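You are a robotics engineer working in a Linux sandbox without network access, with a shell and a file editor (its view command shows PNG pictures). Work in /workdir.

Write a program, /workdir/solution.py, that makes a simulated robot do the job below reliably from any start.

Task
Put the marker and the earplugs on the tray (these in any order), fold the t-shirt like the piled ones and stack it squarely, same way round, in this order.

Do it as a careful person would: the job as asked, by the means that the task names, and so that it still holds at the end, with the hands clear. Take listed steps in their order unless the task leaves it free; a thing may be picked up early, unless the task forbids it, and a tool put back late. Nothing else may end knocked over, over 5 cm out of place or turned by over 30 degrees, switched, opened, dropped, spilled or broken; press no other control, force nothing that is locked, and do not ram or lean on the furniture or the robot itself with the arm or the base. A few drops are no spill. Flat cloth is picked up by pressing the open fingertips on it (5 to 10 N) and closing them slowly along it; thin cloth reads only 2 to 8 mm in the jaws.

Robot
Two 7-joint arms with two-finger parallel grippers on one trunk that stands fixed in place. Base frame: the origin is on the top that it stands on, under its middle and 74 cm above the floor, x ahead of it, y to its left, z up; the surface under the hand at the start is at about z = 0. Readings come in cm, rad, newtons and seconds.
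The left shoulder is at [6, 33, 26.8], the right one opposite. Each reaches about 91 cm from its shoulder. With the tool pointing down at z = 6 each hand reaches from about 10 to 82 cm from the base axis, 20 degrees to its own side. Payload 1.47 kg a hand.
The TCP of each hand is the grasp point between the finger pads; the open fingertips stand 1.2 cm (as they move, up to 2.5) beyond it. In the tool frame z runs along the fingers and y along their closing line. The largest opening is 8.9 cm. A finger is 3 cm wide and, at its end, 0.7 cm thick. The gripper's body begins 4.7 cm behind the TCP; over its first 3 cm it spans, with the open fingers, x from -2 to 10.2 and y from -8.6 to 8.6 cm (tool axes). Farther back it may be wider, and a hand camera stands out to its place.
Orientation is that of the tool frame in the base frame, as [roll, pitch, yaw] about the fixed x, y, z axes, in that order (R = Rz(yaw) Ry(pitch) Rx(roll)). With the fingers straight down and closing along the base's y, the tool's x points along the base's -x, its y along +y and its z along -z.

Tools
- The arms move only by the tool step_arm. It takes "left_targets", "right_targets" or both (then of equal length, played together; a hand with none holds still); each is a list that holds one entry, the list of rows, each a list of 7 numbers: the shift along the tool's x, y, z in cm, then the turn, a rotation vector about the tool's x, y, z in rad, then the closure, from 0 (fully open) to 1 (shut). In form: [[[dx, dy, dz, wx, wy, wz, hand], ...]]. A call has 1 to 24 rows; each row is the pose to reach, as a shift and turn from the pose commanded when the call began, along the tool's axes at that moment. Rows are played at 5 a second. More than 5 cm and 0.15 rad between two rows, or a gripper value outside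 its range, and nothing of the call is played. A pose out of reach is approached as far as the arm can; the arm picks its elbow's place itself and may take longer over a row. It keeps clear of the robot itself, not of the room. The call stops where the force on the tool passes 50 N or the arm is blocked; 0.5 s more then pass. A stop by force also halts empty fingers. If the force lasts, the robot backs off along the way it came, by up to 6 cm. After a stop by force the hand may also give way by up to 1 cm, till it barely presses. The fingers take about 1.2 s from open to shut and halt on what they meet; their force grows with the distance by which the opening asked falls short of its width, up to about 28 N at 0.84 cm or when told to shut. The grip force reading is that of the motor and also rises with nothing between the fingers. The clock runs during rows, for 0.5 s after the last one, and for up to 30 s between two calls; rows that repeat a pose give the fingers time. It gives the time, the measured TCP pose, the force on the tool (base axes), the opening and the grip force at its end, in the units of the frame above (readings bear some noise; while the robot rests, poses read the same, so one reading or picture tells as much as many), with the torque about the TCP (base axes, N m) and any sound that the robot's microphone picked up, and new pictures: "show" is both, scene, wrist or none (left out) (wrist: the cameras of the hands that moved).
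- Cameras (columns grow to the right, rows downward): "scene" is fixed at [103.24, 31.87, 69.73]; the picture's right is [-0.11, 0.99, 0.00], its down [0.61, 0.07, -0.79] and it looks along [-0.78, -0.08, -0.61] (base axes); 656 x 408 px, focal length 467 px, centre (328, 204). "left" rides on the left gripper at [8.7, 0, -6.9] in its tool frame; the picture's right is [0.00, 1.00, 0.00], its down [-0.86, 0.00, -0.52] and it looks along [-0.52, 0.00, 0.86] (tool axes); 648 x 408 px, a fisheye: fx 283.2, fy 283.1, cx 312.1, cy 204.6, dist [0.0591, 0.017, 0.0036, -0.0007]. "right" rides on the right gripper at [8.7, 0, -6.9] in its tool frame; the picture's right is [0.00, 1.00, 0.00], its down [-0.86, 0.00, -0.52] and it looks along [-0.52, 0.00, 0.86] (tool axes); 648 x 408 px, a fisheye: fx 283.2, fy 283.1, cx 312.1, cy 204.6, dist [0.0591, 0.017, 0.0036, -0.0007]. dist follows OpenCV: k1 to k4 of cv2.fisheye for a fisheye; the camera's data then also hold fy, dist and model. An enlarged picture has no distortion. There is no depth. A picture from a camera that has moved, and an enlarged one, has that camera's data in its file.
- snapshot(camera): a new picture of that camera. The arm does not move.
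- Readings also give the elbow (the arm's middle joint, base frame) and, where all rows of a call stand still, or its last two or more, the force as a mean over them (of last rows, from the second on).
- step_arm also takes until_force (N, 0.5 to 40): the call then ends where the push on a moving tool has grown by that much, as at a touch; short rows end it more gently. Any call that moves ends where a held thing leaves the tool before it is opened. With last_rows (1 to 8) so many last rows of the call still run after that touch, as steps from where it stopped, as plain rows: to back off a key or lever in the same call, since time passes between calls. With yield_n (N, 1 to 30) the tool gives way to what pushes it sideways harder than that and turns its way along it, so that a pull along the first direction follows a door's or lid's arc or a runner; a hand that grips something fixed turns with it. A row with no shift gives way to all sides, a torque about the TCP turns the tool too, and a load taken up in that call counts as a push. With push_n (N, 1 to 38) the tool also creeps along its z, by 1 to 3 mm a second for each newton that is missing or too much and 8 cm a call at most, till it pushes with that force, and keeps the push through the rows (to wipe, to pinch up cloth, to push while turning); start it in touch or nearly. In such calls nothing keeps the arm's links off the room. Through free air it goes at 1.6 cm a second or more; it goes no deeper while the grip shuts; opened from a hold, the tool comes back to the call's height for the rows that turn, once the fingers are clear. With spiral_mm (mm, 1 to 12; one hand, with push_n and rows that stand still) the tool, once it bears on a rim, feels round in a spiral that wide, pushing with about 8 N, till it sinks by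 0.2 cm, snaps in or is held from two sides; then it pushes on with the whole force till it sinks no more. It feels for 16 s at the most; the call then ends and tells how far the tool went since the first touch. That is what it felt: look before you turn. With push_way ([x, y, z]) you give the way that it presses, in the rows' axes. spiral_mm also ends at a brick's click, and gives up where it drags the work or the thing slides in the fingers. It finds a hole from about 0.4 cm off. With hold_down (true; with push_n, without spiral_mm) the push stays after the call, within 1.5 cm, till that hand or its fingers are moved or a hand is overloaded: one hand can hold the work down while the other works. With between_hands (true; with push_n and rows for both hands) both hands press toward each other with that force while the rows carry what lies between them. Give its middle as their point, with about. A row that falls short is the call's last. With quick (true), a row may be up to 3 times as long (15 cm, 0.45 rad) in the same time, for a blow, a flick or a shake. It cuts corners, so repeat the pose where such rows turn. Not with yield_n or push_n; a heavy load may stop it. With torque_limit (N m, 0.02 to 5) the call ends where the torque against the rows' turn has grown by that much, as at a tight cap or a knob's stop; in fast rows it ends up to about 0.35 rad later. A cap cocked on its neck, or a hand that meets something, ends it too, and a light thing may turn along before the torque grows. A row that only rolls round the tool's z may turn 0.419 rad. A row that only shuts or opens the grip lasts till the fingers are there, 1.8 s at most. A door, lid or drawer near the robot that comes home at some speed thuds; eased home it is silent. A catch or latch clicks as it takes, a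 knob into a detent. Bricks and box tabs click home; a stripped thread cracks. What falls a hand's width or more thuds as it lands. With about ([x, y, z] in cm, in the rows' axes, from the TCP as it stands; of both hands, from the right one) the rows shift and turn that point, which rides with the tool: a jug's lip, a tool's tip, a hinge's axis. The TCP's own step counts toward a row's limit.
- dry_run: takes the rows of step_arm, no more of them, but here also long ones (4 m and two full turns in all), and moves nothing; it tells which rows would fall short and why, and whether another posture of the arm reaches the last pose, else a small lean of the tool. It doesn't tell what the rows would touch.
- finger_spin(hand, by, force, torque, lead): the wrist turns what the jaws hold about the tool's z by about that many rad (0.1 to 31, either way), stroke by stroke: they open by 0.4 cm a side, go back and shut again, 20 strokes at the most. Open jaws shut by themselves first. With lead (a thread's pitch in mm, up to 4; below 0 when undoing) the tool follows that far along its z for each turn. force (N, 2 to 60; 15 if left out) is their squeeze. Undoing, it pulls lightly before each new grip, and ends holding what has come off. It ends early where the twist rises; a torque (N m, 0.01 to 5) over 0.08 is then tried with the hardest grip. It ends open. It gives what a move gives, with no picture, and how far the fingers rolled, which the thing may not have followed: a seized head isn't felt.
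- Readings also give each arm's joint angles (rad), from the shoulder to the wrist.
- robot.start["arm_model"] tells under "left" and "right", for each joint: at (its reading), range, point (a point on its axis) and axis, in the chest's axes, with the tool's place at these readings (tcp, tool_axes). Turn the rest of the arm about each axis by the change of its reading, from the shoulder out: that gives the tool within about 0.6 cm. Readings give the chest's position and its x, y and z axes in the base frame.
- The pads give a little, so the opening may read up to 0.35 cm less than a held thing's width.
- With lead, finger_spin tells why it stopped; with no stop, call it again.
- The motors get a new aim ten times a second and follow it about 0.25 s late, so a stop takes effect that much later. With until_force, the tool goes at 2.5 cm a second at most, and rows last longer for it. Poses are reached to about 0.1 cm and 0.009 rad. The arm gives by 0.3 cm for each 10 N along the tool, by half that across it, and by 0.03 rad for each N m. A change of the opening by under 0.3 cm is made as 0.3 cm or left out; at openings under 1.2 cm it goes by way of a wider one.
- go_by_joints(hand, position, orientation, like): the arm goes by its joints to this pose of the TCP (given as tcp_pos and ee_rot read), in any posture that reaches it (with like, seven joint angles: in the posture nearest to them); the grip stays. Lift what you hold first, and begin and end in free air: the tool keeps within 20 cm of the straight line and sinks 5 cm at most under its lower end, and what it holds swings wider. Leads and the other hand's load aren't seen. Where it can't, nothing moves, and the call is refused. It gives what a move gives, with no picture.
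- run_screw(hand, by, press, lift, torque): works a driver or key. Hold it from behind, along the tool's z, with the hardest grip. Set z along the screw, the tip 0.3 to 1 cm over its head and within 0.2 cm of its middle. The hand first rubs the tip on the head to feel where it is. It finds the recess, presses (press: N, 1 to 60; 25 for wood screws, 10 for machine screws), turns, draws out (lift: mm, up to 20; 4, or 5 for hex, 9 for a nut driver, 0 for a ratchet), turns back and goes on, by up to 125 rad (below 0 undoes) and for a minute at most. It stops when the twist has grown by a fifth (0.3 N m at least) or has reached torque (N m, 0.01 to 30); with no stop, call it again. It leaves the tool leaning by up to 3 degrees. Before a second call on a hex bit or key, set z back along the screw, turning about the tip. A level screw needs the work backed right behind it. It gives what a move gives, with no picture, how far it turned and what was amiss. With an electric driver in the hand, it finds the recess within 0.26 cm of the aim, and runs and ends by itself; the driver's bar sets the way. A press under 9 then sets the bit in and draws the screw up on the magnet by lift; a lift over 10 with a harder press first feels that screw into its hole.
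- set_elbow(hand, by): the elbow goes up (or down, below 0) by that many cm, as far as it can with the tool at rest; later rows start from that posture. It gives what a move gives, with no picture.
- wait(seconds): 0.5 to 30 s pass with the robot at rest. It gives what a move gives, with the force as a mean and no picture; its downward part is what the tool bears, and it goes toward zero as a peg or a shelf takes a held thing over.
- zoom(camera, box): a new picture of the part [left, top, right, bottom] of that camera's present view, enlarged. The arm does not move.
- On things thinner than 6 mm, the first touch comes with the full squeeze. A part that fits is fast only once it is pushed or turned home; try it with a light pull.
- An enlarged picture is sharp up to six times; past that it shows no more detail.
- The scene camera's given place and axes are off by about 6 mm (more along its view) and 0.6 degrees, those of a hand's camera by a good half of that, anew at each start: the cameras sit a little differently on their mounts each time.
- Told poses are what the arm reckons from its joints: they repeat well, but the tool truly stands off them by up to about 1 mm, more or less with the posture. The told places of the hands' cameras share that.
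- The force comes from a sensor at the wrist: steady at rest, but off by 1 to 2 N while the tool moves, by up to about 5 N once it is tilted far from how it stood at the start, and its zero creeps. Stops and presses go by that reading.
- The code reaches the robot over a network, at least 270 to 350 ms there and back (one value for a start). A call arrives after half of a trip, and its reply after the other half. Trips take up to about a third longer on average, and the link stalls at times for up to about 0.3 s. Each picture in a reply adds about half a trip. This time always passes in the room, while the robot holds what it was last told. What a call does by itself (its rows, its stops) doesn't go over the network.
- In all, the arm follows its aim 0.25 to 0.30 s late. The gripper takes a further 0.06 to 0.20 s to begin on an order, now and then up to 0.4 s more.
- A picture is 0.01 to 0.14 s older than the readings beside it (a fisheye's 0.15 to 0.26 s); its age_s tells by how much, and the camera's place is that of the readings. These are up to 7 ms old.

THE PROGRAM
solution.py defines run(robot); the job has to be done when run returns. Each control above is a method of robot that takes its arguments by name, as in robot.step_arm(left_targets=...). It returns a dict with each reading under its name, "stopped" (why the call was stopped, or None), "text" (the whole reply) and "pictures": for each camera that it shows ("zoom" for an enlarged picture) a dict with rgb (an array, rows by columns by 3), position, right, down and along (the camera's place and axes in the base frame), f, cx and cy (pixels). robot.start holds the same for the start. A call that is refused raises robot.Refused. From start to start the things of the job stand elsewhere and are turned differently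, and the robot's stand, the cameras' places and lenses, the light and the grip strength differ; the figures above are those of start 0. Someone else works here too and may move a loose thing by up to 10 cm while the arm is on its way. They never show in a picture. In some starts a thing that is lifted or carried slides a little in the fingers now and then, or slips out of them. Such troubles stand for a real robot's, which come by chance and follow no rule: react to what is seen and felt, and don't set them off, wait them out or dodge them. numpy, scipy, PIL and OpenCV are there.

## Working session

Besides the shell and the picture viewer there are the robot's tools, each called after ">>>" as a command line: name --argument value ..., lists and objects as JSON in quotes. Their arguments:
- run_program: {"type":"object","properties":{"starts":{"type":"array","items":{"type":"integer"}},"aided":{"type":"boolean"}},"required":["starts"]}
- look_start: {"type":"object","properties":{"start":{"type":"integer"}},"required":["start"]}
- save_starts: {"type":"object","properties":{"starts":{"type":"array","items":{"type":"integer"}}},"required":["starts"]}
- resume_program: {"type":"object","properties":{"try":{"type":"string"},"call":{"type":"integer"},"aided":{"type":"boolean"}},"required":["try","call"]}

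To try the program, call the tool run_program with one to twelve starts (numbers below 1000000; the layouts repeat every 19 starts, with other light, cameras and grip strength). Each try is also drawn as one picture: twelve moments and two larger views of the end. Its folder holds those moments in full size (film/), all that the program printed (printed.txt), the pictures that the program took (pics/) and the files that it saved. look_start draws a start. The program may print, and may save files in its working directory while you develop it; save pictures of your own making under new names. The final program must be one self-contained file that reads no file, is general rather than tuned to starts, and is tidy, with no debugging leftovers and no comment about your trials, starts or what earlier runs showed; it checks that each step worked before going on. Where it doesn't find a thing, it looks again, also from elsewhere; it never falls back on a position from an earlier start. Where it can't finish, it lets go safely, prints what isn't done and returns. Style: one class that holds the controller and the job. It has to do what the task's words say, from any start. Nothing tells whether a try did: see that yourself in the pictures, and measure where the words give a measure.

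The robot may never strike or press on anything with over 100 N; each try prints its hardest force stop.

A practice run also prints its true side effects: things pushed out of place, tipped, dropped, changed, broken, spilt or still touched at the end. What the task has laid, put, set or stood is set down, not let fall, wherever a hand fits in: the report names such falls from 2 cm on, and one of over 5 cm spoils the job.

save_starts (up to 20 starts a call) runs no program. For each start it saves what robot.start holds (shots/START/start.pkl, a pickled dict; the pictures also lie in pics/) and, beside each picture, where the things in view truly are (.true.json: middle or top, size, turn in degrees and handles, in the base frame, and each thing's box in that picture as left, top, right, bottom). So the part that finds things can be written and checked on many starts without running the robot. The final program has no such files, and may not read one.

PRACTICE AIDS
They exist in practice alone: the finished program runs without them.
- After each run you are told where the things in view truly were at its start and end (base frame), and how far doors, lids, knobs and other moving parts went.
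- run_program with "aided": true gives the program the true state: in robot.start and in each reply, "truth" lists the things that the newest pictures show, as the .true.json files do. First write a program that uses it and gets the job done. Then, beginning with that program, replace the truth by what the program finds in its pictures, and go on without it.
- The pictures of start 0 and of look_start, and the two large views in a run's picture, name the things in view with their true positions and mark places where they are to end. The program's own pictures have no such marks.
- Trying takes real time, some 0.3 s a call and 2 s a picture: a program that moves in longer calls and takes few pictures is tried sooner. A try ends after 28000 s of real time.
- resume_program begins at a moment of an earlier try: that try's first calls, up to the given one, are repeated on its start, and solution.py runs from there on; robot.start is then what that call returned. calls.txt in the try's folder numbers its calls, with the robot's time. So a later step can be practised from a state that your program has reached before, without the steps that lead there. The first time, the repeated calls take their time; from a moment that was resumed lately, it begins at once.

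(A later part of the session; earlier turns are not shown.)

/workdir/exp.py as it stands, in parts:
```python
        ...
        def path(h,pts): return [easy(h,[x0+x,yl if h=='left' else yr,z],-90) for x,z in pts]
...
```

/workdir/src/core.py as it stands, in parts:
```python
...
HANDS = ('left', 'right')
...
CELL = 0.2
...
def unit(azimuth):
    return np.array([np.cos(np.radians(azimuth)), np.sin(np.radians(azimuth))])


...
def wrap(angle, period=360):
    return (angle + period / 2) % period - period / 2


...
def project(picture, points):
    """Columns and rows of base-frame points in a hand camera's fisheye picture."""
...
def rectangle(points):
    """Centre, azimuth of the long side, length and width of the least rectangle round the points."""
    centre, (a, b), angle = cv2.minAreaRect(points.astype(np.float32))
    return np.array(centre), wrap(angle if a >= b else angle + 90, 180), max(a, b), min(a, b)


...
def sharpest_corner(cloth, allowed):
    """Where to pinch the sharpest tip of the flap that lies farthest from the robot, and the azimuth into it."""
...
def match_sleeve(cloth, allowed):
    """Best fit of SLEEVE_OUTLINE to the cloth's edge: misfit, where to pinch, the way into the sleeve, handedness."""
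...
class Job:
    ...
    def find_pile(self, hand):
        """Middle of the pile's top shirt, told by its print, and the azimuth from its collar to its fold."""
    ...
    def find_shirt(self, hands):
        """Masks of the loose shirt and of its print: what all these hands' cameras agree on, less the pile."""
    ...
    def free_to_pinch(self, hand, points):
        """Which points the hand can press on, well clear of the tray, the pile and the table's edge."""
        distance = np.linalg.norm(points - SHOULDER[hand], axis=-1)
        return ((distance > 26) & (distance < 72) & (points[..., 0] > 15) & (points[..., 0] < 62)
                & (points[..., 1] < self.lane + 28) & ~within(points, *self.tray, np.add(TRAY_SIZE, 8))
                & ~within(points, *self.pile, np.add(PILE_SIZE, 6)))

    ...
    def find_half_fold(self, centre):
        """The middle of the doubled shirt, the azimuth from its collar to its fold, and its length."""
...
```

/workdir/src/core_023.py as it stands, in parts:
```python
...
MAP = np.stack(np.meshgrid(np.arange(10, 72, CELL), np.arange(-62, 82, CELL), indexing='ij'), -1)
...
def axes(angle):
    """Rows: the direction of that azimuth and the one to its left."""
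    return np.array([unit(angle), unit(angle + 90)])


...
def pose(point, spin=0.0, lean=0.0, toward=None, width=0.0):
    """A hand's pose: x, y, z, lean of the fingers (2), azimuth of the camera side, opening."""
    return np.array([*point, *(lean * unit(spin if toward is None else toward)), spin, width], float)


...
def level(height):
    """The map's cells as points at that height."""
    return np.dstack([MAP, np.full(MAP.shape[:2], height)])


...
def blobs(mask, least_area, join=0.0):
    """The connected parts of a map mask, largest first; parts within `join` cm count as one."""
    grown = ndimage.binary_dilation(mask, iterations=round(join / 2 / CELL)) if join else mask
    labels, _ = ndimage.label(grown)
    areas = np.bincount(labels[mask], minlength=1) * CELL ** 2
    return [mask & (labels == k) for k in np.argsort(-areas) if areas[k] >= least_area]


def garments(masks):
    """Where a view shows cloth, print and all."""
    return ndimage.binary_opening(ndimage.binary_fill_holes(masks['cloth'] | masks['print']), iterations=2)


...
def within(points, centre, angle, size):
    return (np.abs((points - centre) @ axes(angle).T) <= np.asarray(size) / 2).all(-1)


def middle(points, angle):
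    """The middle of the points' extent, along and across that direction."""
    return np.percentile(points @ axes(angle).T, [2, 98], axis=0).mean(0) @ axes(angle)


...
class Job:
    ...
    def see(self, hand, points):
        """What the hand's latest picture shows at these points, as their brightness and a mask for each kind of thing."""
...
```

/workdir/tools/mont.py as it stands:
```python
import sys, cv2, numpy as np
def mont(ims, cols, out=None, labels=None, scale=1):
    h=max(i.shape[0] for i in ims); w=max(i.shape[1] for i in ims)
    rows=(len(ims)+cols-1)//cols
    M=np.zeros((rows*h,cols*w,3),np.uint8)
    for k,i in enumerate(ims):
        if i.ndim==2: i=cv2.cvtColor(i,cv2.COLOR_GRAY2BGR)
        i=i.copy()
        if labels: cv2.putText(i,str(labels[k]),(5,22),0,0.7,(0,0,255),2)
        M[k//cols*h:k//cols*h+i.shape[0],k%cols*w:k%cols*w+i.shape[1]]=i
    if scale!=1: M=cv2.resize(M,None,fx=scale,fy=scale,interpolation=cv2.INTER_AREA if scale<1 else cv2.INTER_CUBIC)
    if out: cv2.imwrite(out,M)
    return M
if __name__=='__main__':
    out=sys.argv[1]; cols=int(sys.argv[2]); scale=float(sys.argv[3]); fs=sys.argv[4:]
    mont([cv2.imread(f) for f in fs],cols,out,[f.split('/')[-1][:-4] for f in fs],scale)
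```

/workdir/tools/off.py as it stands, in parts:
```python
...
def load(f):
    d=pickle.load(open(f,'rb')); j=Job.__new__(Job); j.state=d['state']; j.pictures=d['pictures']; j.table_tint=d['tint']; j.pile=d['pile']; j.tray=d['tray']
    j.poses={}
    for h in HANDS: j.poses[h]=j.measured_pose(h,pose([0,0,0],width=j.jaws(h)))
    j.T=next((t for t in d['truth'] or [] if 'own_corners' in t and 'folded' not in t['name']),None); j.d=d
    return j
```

View /workdir/view/a.png

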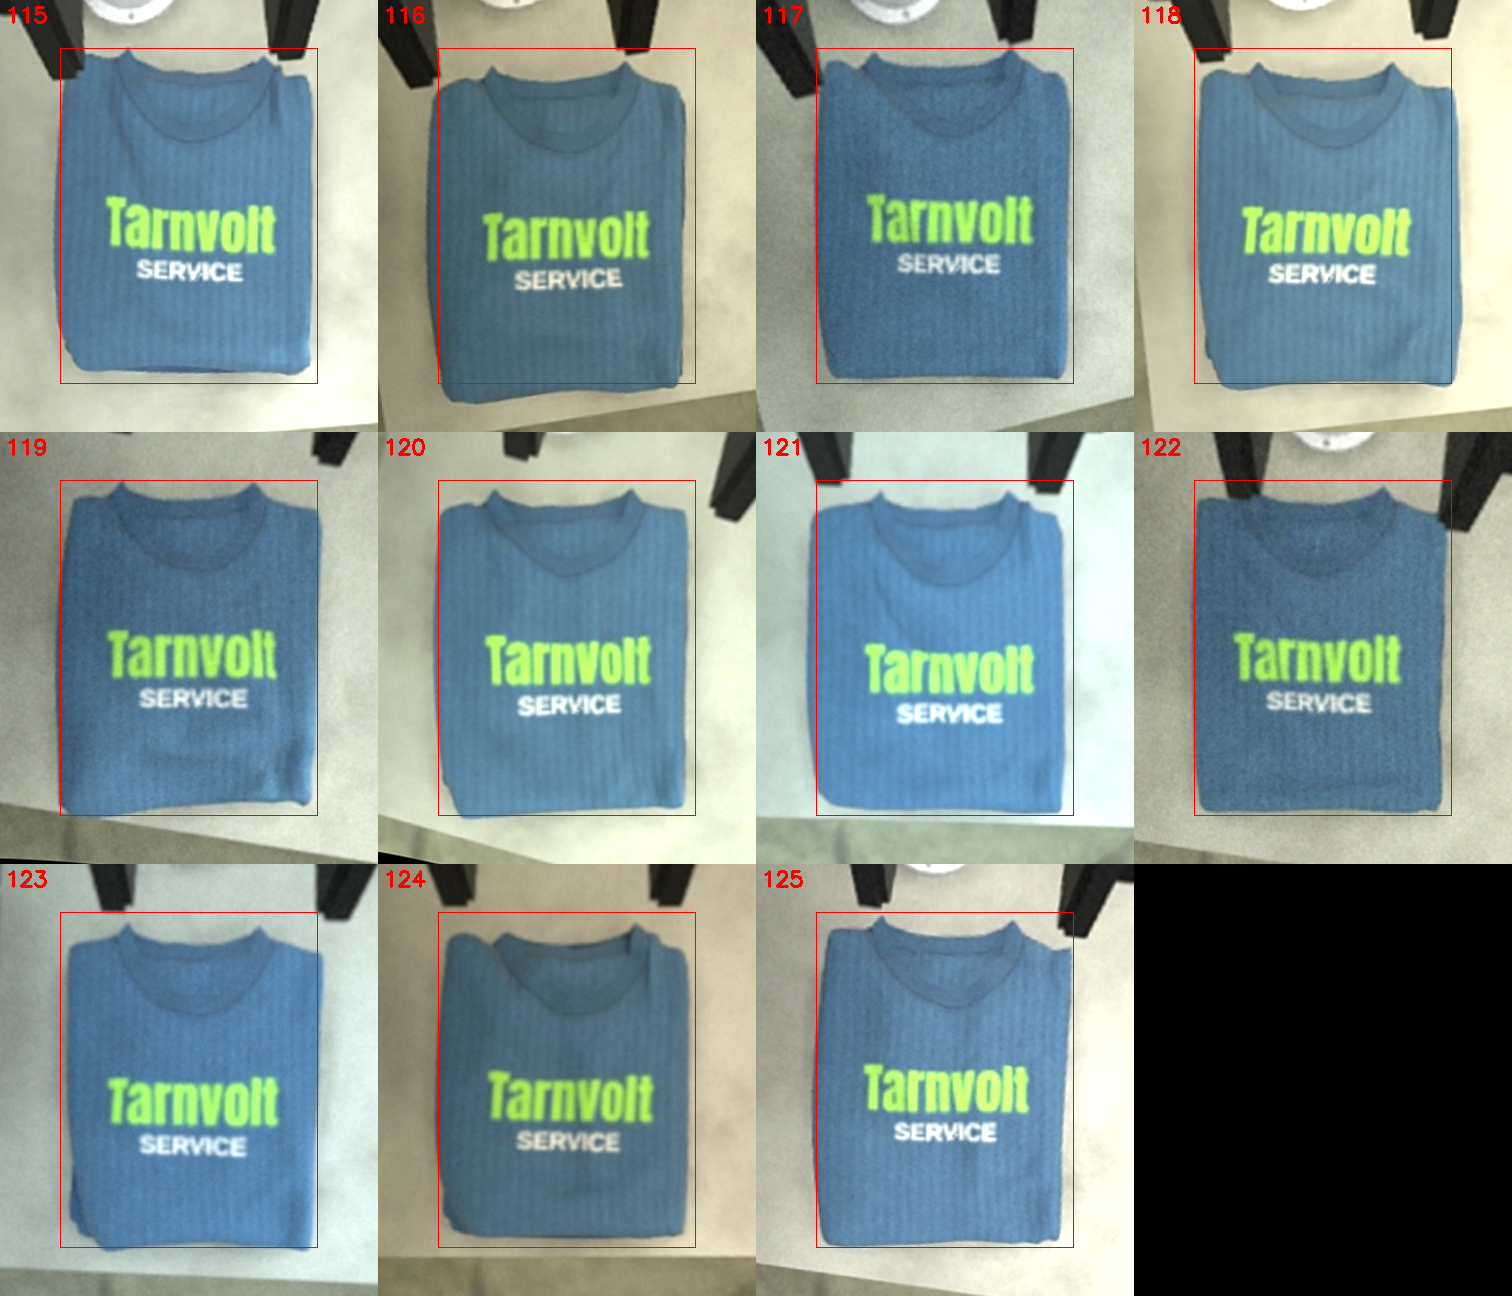

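```bash
cd /workdir && cat > tools/plain2.py <<'EOF'
"""plain2.py run k:x,y,yaw ... : stack against the bare pile, both from the same camera pose"""
import sys,glob,json; sys.path.insert(0,'/workdir/tools')
import numpy as np, cv2
exec(open('/workdir/src/core_023.py').read())
def pic(f):
    d=json.load(open(f[:-4]+'.json')); d={k:(np.array(v) if isinstance(v,list) else v) for k,v in d.items()}
    d['rgb']=cv2.imread(f)[:,:,::-1].copy(); return d
for arg in sys.argv[2:]:
    k,p=arg.split(':'); x,y,yaw=map(float,p.split(',')); c=np.array([x,y]); a=yaw-90
    fs=sorted(glob.glob(f'/workdir/runs/{sys.argv[1]}_start{k}/pics/*_right.png'))
    j=Job.__new__(Job); j.table_tint={}; j.poses={'right':pose([0,0,0],width=4.0)}
    j.pictures={'right':pic(fs[1])}; j.see('right',level(4.0))
    last=pic(fs[-1]); same=[f for f in fs[:-1] if np.linalg.norm(np.array(json.load(open(f[:-4]+'.json'))['position'])-last['position'])<2]
    def ext(P,h):
        j.pictures={'right':P}; m=j.see('right',level(h))
        s=blobs(garments(m)&within(MAP,c,a,(50,38)),300)[0]
        al,ac=((MAP[s]-c)@axes(a).T).T
        far=np.array([ac[abs(al-x)<.5].min() for x in (-6,0,6,12)]); near=np.array([ac[abs(al-x)<.5].max() for x in (-6,0,6,12)])
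        fold=np.array([al[abs(ac-y)<.5].max() for y in (-11,-5,0,5,11)])
        W=MAP[blobs(m['print']&s,20,2)[0]]; pm=(middle(W,a)-c)@axes(a).T
        return far,near,fold,pm
    A=ext(pic(same[0]),3.9); B=ext(last,4.8)
    print(k,'out far',np.round(A[0]-B[0],1),'near',np.round(B[1]-A[1],1),'fold',np.round(B[2]-A[2],1),'print shift',np.round(B[3]-A[3],1),'| pile fold',np.round(A[2],1))
EOF
python3 tools/plain2.py 023 115:35.9,-28.2,85 116:39.4,-31.5,81 117:36.1,-34.1,76 118:38.1,-33.1,84 119:39.6,-28.2,99 120:37.2,-23.9,106 121:42.1,-27.8,92 122:36.9,-29.5,99 123:39.7,-32.4,92 124:41.5,-28.8,90 125:37.4,-27.1,98; ls runs/023_start114/pics | grep png | tr '\n' ' '
```

```text
115 out far [1.  1.4 1.6 0.5] near [-0.3 -0.   0.2  0.1] fold [ 0.2 -0.2 -0.1 -0.1  0.3] print shift [-0.2  0.3] | pile fold [17.1 17.6 17.8 17.7 17.4]
116 out far [1.5 1.8 1.8 0.8] near [-0.3 -0.3 -0.3 -0.2] fold [2.8 1.6 0.9 1.2 0.9] print shift [-0.1  0.3] | pile fold [17.9 18.3 18.4 18.3 18.1]
117 out far [0.7 1.  1.  0.1] near [ 0.  -0.1  0.1  0. ] fold [0.9 0.4 0.3 0.5 0.7] print shift [-0.9  0.6] | pile fold [17.  17.4 17.4 17.3 17.1]
118 out far [0.7 1.  1.  0. ] near [0.6 0.9 1.1 1.2] fold [1.2 0.6 0.2 0.2 0.7] print shift [-0.3 -0.2] | pile fold [17.7 18.  18.  18.1 17.7]
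119 out far [1.1 1.8 1.6 0.9] near [0.4 0.6 0.8 0.3] fold [2.8 1.5 0.8 0.5 0.5] print shift [0.  0.1] | pile fold [15.9 16.5 16.6 16.5 16.4]
120 out far [0.9 1.3 1.  0. ] near [-0.3 -0.2 -0.2 -0.2] fold [1.7 0.8 0.4 0.3 0.4] print shift [-0.1  0.4] | pile fold [17.1 17.5 17.6 17.5 17.2]
121 out far [1.  1.4 1.6 0.6] near [-0.4  0.   0.2  0.2] fold [ 0.   0.  -0.2  0.2  0.8] print shift [0.5 0.9] | pile fold [17.5 17.7 17.9 17.7 17.5]
122 out far [1.1 1.2 1.2 0.6] near [-0.5 -0.5 -0.4 -0.4] fold [ 0.6  0.1 -0.3  0.   0.2] print shift [-0.9 -0.6] | pile fold [17.5 17.9 18.1 18.  17.8]
123 out far [ 0.4  0.4  0.4 -0.2] near [0.4 0.2 0.2 0. ] fold [-0.2  0.4 -0.   0.   0.8] print shift [0.4 0.1] | pile fold [17.5 17.9 18.1 18.1 17.7]
124 out far [ 0.4  1.   1.  -0.2] near [-0.2  0.   0.2  0. ] fold [-0.2 -0.2 -0.4 -0.4 -0.2] print shift [0.2 0.5] | pile fold [17.1 17.5 17.7 17.7 17.3]
125 out far [0.8 1.4 1.3 0.5] near [ 0.  -0.1 -0.2 -0.2] fold [1.8 1.1 0.7 0.5 0.8] print shift [-0.4  0.2] | pile fold [16.7 17.1 17.2 17.3 17.1]
000_left.png 000_right.png 000_scene.png 001_left.png 001_right.png 002_left.png 003_left.png 009_left.png 016_left.png 017_left.png 018_left.png 024_left.png 030_left.png 032_left.png 032_right.png 036_left.png 036_right.png 048_right.png 050_right.png 056_right.png 057_right.png 071_right.png 085_right.png 086_right.png 099_right.png 113_left.png 113_right.png 114_left.png 132_left.png 132_right.png 133_left.png 133_right.png 134_left.png 134_right.png 145_right.png 146_right.png 151_right.png 152_right.png 156_right.png 158_right.png 169_right.png 174_right.png 175_right.png 179_right.png 180_right.png 192_right.png 196_right.png 197_right.png 208_right.png 221_right.png 222_right.png 226_right.png 227_right.png 232_right.png 233_right.png 244_right.png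 256_right.png 257_right.png 261_right.png 262_right.png 267_right.png 268_right.png 279_right.png 283_right.png 284_right.png 295_right.png 299_right.png 300_right.png 311_right.png 323_right.png 324_right.png 328_right.png 329_right.png 340_right.png 344_right.png 345_right.png 356_right.png 360_right.png 361_right.png 372_right.png 384_right.png 385_right.png 395_right.png 399_right.png 400_right.png 411_right.png 415_right.png 416_right.png 427_right.png 438_right.png 439_right.png 450_right.png 454_right.png 455_right.png 465_right.png 470_right.png 471_right.png 481_right.png 493_right.png 494_right.png 504_right.png 508_right.png 509_right.png 520_right.png 524_right.png 525_right.png 535_right.png 547_right.png 548_right.png 558_right.png 562_right.png 563_right.png 574_right.png 578_right.png 579_right.png 589_right.png 601_right.png 602_right.png 606_right.png 607_right.png 617_right.png 629_right.png 630_right.png 634_right.png 635_right.png 645_right.png 649_right.png 650_right.png 661_right.png 665_right.png 666_right.png 676_right.png 
```

View /workdir/runs/023_start114/film.png

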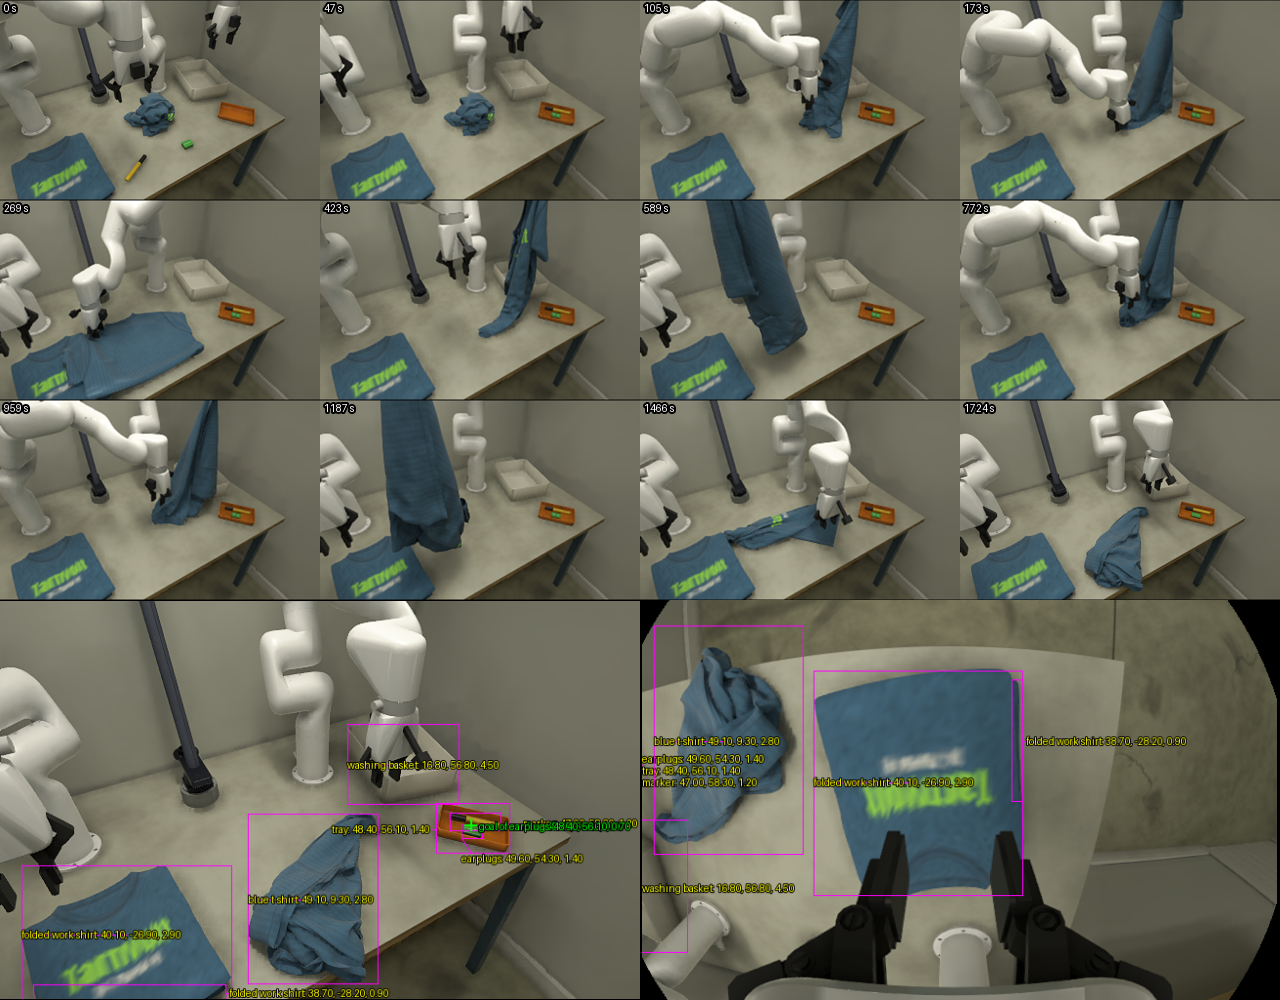

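```bash
cd /workdir && cat > tools/slant.py <<'EOF'
"""slant.py run k pile(x,y,yaw) tray(x,y,yaw) [from to]: every slantwise look of a plain run, as the program judged it"""
import sys,glob,json; sys.path.insert(0,'/workdir/tools')
from mont import mont
import numpy as np, cv2
exec(open('/workdir/src/core.py').read())
def pic(f):
    d=json.load(open(f[:-4]+'.json')); d={k:(np.array(v) if isinstance(v,list) else v) for k,v in d.items()}
    d['rgb']=cv2.imread(f)[:,:,::-1].copy(); return d
def job(run,k,P,T):
    fs=sorted(glob.glob(f'/workdir/runs/{run}_start{k}/pics/*_right.png'))
    j=Job.__new__(Job); j.table_tint={}; j.poses={h:pose([0,0,0],width=4.0) for h in HANDS}
    j.pictures={'right':pic(fs[1])}; j.pile=j.find_pile('right') or (np.array(P[:2])+0.6*unit(P[2]-90),P[2]-90); j.tray=(np.array(T[:2]),T[2])
    return j,fs
if __name__=='__main__':
    run,k=sys.argv[1:3]; P=list(map(float,sys.argv[3].split(','))); T=list(map(float,sys.argv[4].split(',')))
    j,fs=job(run,k,P,T); print('lane',j.lane); ims=[];L=[]
    lo,hi=(int(sys.argv[5]),int(sys.argv[6])) if len(sys.argv)>5 else (0,999)
    for f in fs[2:]:
        n=int(f.split('/')[-1][:3]); p=pic(f)
        if not lo<=n<=hi or abs(p['position'][2]-49.3)>1 or abs(p['position'][1]-(j.lane-9))>2.5 or abs(p['position'][0]-48.5)>2: continue
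        j.pictures={'right':p}; shirt,letters=j.find_shirt(['right'])
        allowed=j.free_to_pinch('left',MAP)|j.free_to_pinch('right',MAP)
        try: mis,tip,inw,hd=match_sleeve(shirt,ndimage.binary_dilation(allowed,iterations=7)); sc=sharpest_corner(shirt,j.free_to_pinch('left',MAP))
        except RuntimeError as e: print(n,e); continue
        print(n,f'misfit {mis:.2f} tip {tip.round(0)} hand {hd} letters {letters.sum()*CELL**2:.1f} area {shirt.sum()*CELL**2:.0f} sharp {sc[0].round(0)}')
        u,v=project(p,level(0.5)); im=cv2.convertScaleAbs(cv2.remap(np.ascontiguousarray(p['rgb'][:,:,::-1]),u,v,cv2.INTER_LINEAR),alpha=1.4)
        px=lambda q:(int((q[1]+62)/CELL),int((q[0]-10)/CELL))
        cv2.circle(im,px(tip),6,(0,0,255),2); cv2.circle(im,px(sc[0]),4,(0,255,255),2)
        ims.append(im[:,130:580]); L.append(f'{n} {mis:.1f} h{hd}')
    mont(ims,4,'/workdir/view/a.png',L,0.85)
EOF
python3 tools/slant.py 023 114 40.1,-26.9,97 48.4,56.1,39
```

```text
lane 16.300000000000708
71 misfit 1.09 tip [47. -7.] hand 1 letters 0.0 area 1733 sharp [49. 18.]
99 misfit 0.68 tip [51. -0.] hand 1 letters 0.0 area 1868 sharp [47. -3.]
169 misfit 1.77 tip [24. -9.] hand -1 letters 0.0 area 1324 sharp [48. 25.]
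192 misfit 1.25 tip [27. -9.] hand -1 letters 0.0 area 1285 sharp [43. 16.]
208 misfit 0.84 tip [ 31. -10.] hand -1 letters 0.0 area 998 sharp [36. 32.]
244 misfit 1.72 tip [27. -4.] hand -1 letters 0.0 area 1542 sharp [46. 26.]
279 misfit 1.60 tip [26. -6.] hand -1 letters 0.0 area 2157 sharp [60. 31.]
295 misfit 1.60 tip [54. 24.] hand -1 letters 0.0 area 1682 sharp [54. 24.]
311 misfit 1.42 tip [57. 29.] hand -1 letters 0.0 area 1971 sharp [57. 29.]
340 misfit 1.67 tip [26. -9.] hand -1 letters 0.0 area 1440 sharp [49. 24.]
356 misfit 1.68 tip [50. 29.] hand 1 letters 0.0 area 1397 sharp [50. 25.]
372 misfit 1.63 tip [26. -9.] hand -1 letters 0.0 area 1442 sharp [50. 24.]
395 misfit 1.74 tip [51. 28.] hand 1 letters 0.0 area 1574 sharp [51. 24.]
411 misfit 1.60 tip [26. -8.] hand -1 letters 0.0 area 1754 sharp [54. 26.]
427 misfit 1.76 tip [51. 27.] hand 1 letters 0.0 area 1460 sharp [51. 23.]
450 misfit 1.82 tip [52. 25.] hand -1 letters 1.6 area 1543 sharp [52. 25.]
465 misfit 1.72 tip [52. 29.] hand 1 letters 7.6 area 1539 sharp [52. 25.]
481 misfit 1.46 tip [31.  2.] hand -1 letters 0.0 area 1554 sharp [51. 24.]
504 misfit 1.76 tip [26. -6.] hand -1 letters 0.0 area 1650 sharp [53. 26.]
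520 misfit 1.72 tip [53. 28.] hand 1 letters 0.0 area 1753 sharp [52. 24.]
535 misfit 1.80 tip [26. -7.] hand -1 letters 0.0 area 1588 sharp [53. 24.]
558 misfit 1.67 tip [53. 26.] hand -1 letters 34.8 area 1540 sharp [53. 26.]
574 misfit 1.57 tip [50. 22.] hand -1 letters 0.0 area 1405 sharp [50. 22.]
589 misfit 1.62 tip [27.  1.] hand -1 letters 23.8 area 1445 sharp [51. 22.]
617 misfit 1.78 tip [27. -4.] hand -1 letters 0.0 area 1822 sharp [56. 27.]
645 misfit 1.33 tip [55. 26.] hand -1 letters 0.0 area 1822 sharp [55. 26.]
661 misfit 1.70 tip [50. 27.] hand 1 letters 0.0 area 1446 sharp [50. 23.]
676 misfit 1.86 tip [50. 25.] hand 1 letters 0.0 area 1518 sharp [50. 21.]
```

View /workdir/view/a.png

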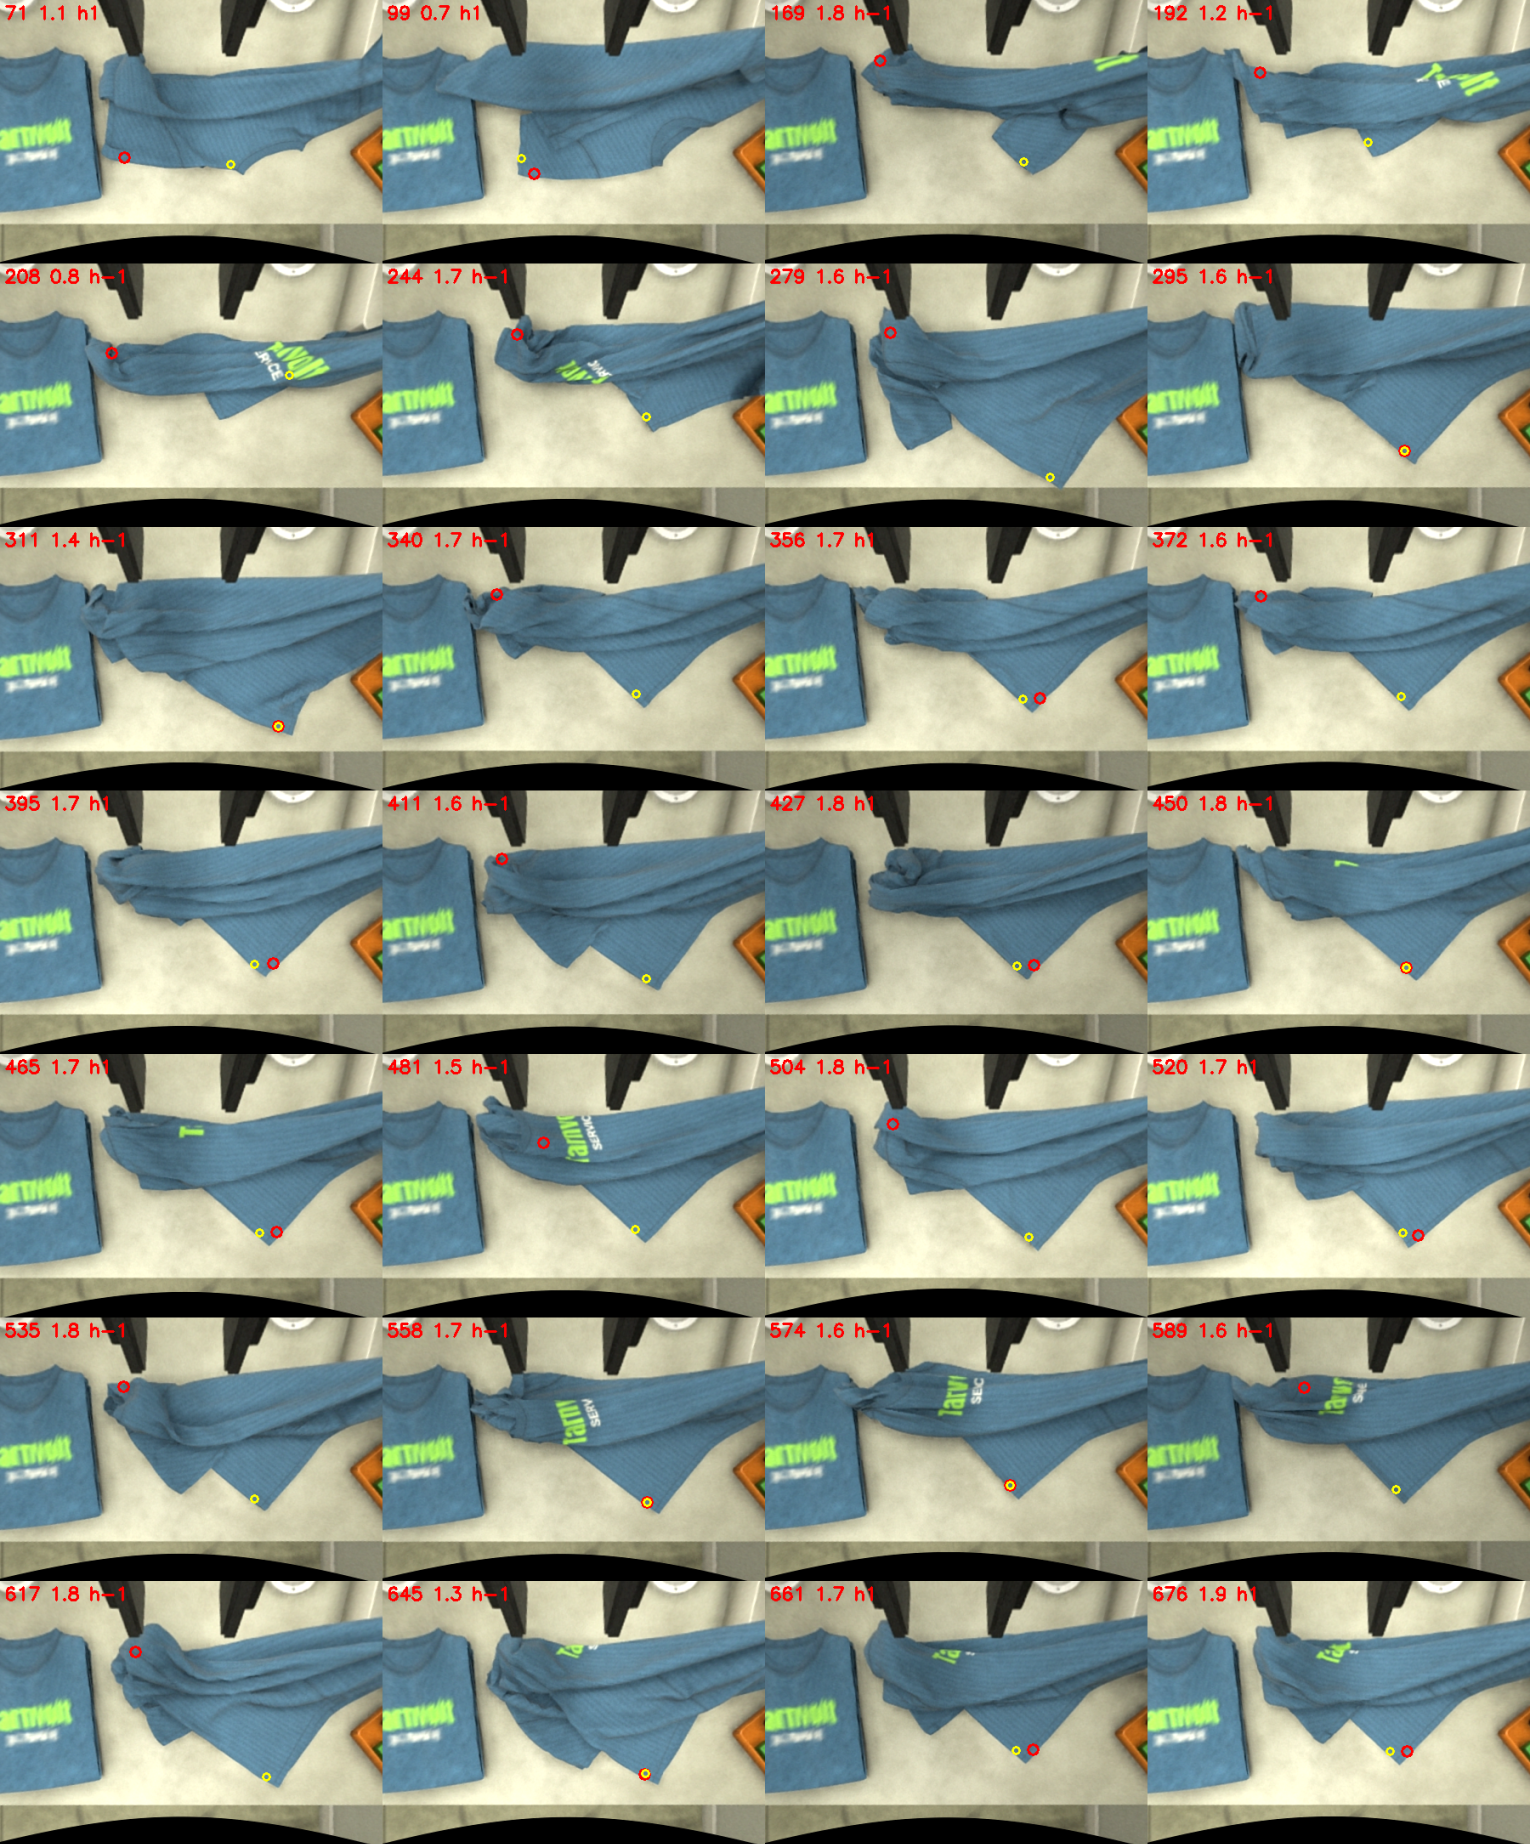

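```bash
cd /workdir && python3 tools/slant.py 023 118 38.1,-33.1,84 49.1,47.0,-38 && cp view/a.png view/b.png && cat > tools/half.py <<'EOF'
import sys; sys.path.insert(0,'/workdir/tools')
from slant import *
S={115:(35.9,-28.2,85),116:(39.4,-31.5,81),117:(36.1,-34.1,76),118:(38.1,-33.1,84),119:(39.6,-28.2,99),120:(37.2,-23.9,106),121:(42.1,-27.8,92),122:(36.9,-29.5,99),123:(39.7,-32.4,92),124:(41.5,-28.8,90),125:(37.4,-27.1,98)}
ims=[];L=[]
for k,P in S.items():
    j,fs=job('023',k,P,(47,58,0)); p=pic(fs[-2]); j.pictures={'right':p}
    j.look=lambda *a,**k:None
    centre=float(np.clip(j.lane-12.5,2,3.8)); c,a,l=j.find_half_fold(centre)
    m=j.see('right',level(0.8)); s=blobs(garments(m),500)[0]; al,ac=((MAP[s]-c)@axes(a).T).T
    sh,le=j.find_shirt(['right']); W=MAP[blobs(le,25,2)[0]]
    print(k,c.round(1),f'angle {a:.1f} len {l:.1f} print turn {wrap(rectangle(W)[1]-a-90,180):.1f} print al {((middle(W,a)-c)@unit(a)):.1f}','fold',[round(float(al[abs(ac-y)<.5].max()),1) for y in (-22,-18,-13,-8,0,8,13,20)])
    sc=6; V,U=np.meshgrid(np.arange(-24,24,1/sc),np.arange(-40,40,1/sc),indexing='ij')
    u,v=project(p,np.dstack([c+V[...,None]*unit(a)+U[...,None]*unit(a+90),np.full(V.shape,0.8)]))
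    im=cv2.convertScaleAbs(cv2.remap(np.ascontiguousarray(p['rgb'][:,:,::-1]),u,v,cv2.INTER_CUBIC),alpha=1.35)
    cv2.rectangle(im,(int((40-13.1)*sc),int((24-l/2)*sc)),(int((40+13.1)*sc),int((24+l/2)*sc)),(0,0,255),1)
    ims.append(im); L.append(str(k))
mont(ims,3,'/workdir/view/a.png',L,1)
EOF
python3 tools/half.py
```

```text
lane 10.300000000000622
73 misfit 1.25 tip [ 39. -13.] hand 1 letters 0.0 area 1148 sharp [41. 11.]
92 misfit 1.21 tip [ 37. -13.] hand 1 letters 0.0 area 1059 sharp [ 34. -15.]
111 misfit 1.04 tip [ 27. -12.] hand -1 letters 0.0 area 809 sharp [38.  8.]
167 misfit 0.76 tip [51.  8.] hand -1 letters 0.0 area 1486 sharp [43. 24.]
203 misfit 0.76 tip [52.  4.] hand -1 letters 0.0 area 1560 sharp [52.  4.]
228 misfit 1.55 tip [ 28. -12.] hand -1 letters 11.7 area 1719 sharp [51. 20.]
244 misfit 0.95 tip [56. 16.] hand -1 letters 7.3 area 1661 sharp [56. 16.]
279 misfit 0.89 tip [52. -1.] hand 1 letters 31.0 area 1694 sharp [49. -4.]
309 misfit 0.85 tip [53. -5.] hand 1 letters 0.0 area 2023 sharp [49. -8.]
115 [39.9  2.1] angle -0.5 len 35.1 print turn 3.1 print al 2.7 fold [17.9, 18.1, 17.7, 17.6, 17.3, 17.3, 17.4, 17.6]
116 [40.2  2.1] angle -0.7 len 35.8 print turn 3.6 print al 1.9 fold [18.4, 18.4, 18.3, 18.1, 17.8, 17.7, 17.8, 17.7]
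117 [39.3  1.8] angle -0.2 len 36.3 print turn 2.2 print al 1.7 fold [17.9, 18.1, 18.1, 18.1, 18.1, 18.2, 18.2, 18.0]
118 [40.4  3.9] angle 1.6 len 35.7 print turn -0.0 print al 1.7 fold [17.3, 17.9, 18.0, 18.0, 17.8, 17.8, 17.7, 17.7]
119 [38.9  3.5] angle -0.1 len 35.5 print turn 1.6 print al 2.0 fold [17.7, 17.9, 17.7, 17.7, 17.7, 17.7, 17.6, 17.8]
120 [39.4  3. ] angle -0.4 len 35.3 print turn 1.8 print al 2.0 fold [18.1, 17.7, 17.5, 17.6, 17.6, 17.7, 17.7, 17.4]
121 [40.3  1.6] angle -0.0 len 35.0 print turn 2.7 print al 2.5 fold [20.3, 19.9, 17.7, 17.5, 17.3, 17.3, 17.5, 17.5]
122 [39.9  1.3] angle -0.8 len 36.0 print turn 3.1 print al 2.1 fold [18.0, 18.1, 18.1, 18.0, 17.9, 18.2, 18.1, 17.6]
123 [40.9  2.2] angle -0.8 len 34.9 print turn 2.2 print al 2.4 fold [17.6, 17.1, 17.2, 17.4, 17.3, 17.4, 17.3, 17.4]
124 [40.2  1.5] angle 0.0 len 34.0 print turn 2.8 print al 2.6 fold [19.6, 19.4, 17.2, 17.2, 16.8, 17.0, 17.0, 17.0]
125 [39.6  3.2] angle -1.7 len 35.2 print turn 4.5 print al 2.2 fold [18.5, 18.2, 17.6, 17.3, 17.6, 17.6, 17.6, 17.4]
```

View /workdir/view/b.png

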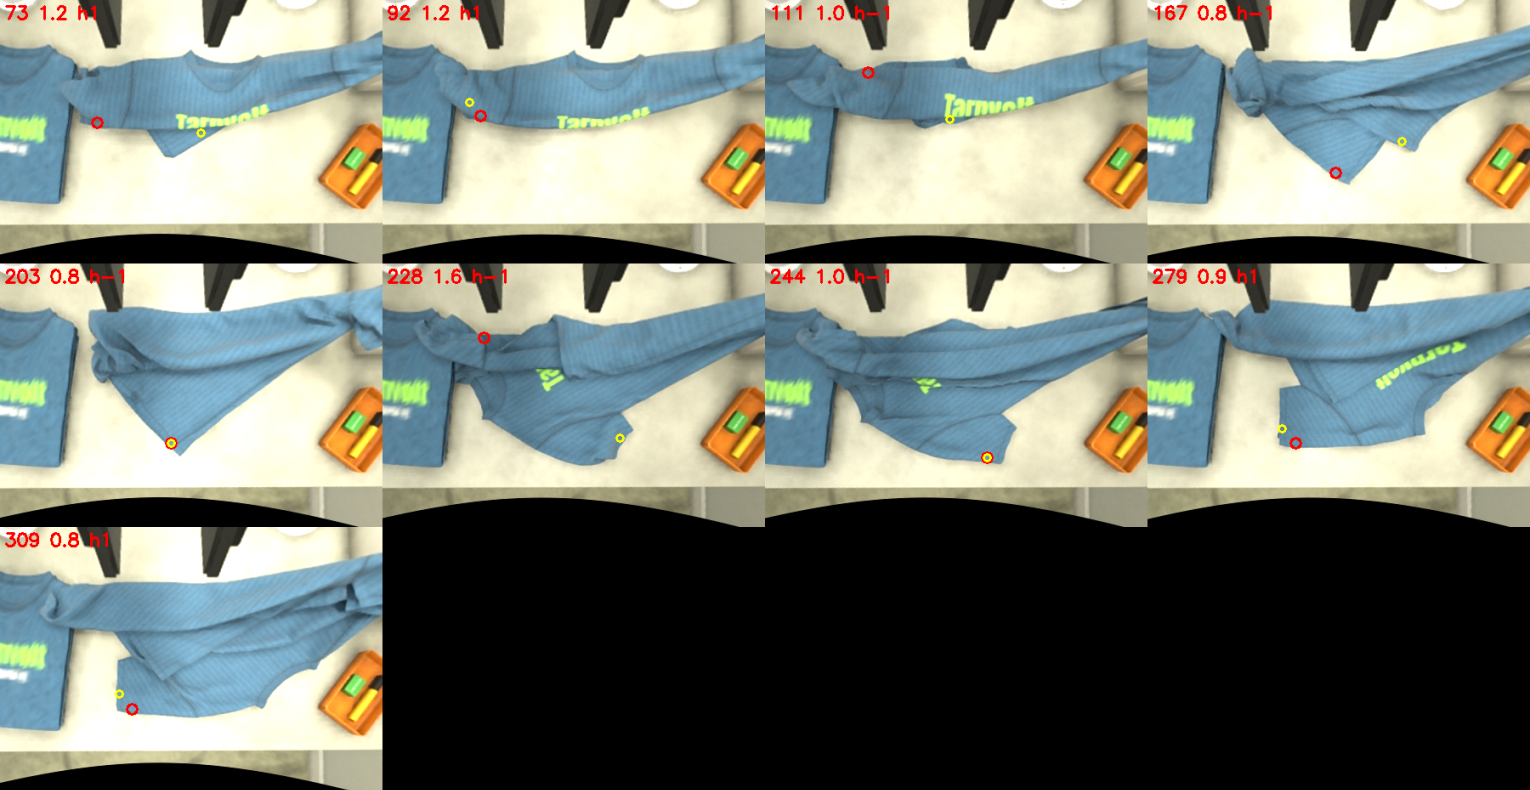

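View /workdir/view/a.png

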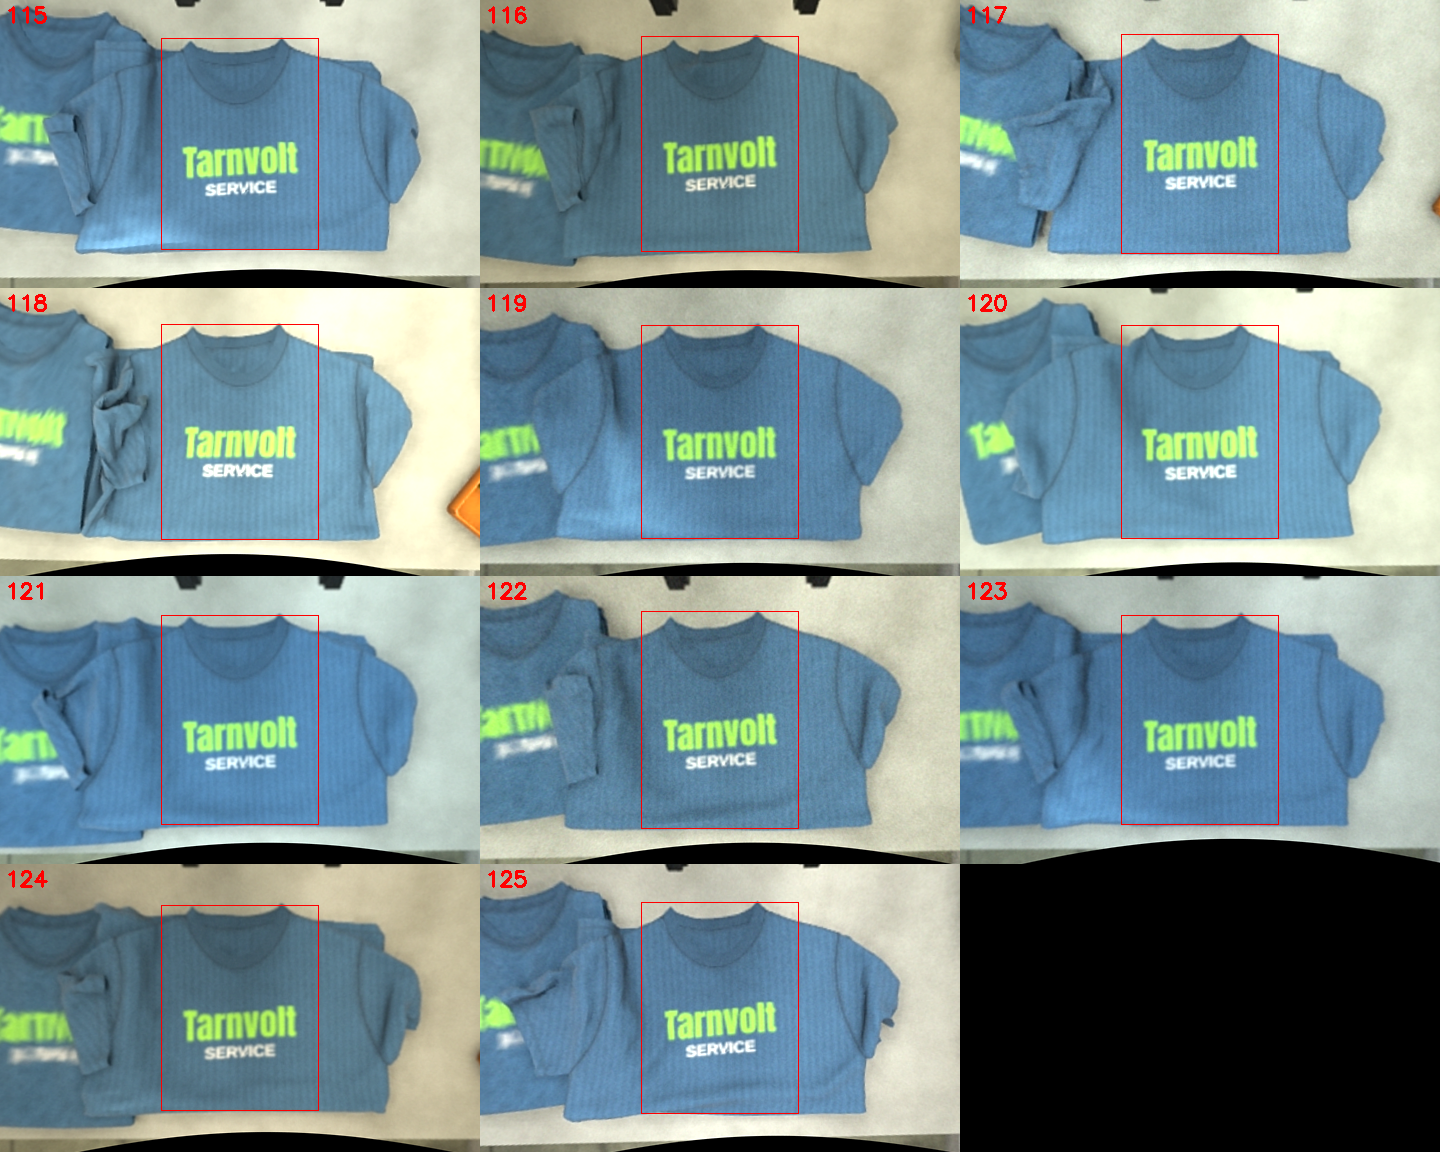

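```bash
cd /workdir && ls runs/023_start114/film; P=runs/023_start114/pics; python3 tools/mont.py view/a.png 3 0.8 $P/113_right.png $P/132_right.png $P/134_left.png $P/284_right.png $P/329_right.png $P/345_right.png $P/563_right.png $P/574_right.png $P/666_right.png; tail -22 runs/023_start114/calls.txt | tr '\n' ';'; F=$(ls runs/023_start114/film/* | sort | sed -n '6,11p'); python3 tools/mont.py view/b.png 3 0.8 $F
```

```text
00_0s.png
01_47s.png
02_105s.png
03_173s.png
04_269s.png
05_423s.png
06_589s.png
07_772s.png
08_959s.png
09_1187s.png
10_1466s.png
11_1724s.png
600 1663.3 s step_arm;601 1665.5 s step_arm;602 1668.4 s go_by_joints;603 1670.2 s step_arm;604 1671.6 s step_arm;605 1680.7 s step_arm;606 1685.2 s step_arm;607 1687.1 s step_arm;608 1690.3 s step_arm;609 1692.0 s step_arm;610 1694.3 s step_arm;611 1696.2 s step_arm;612 1699.0 s step_arm;613 1700.6 s step_arm;614 1702.1 s step_arm;615 1703.7 s go_by_joints;616 1704.7 s step_arm;617 1706.0 s step_arm;618 1714.9 s step_arm;619 1719.9 s step_arm;620 1721.5 s step_arm;621 1723.7 s step_arm;
```

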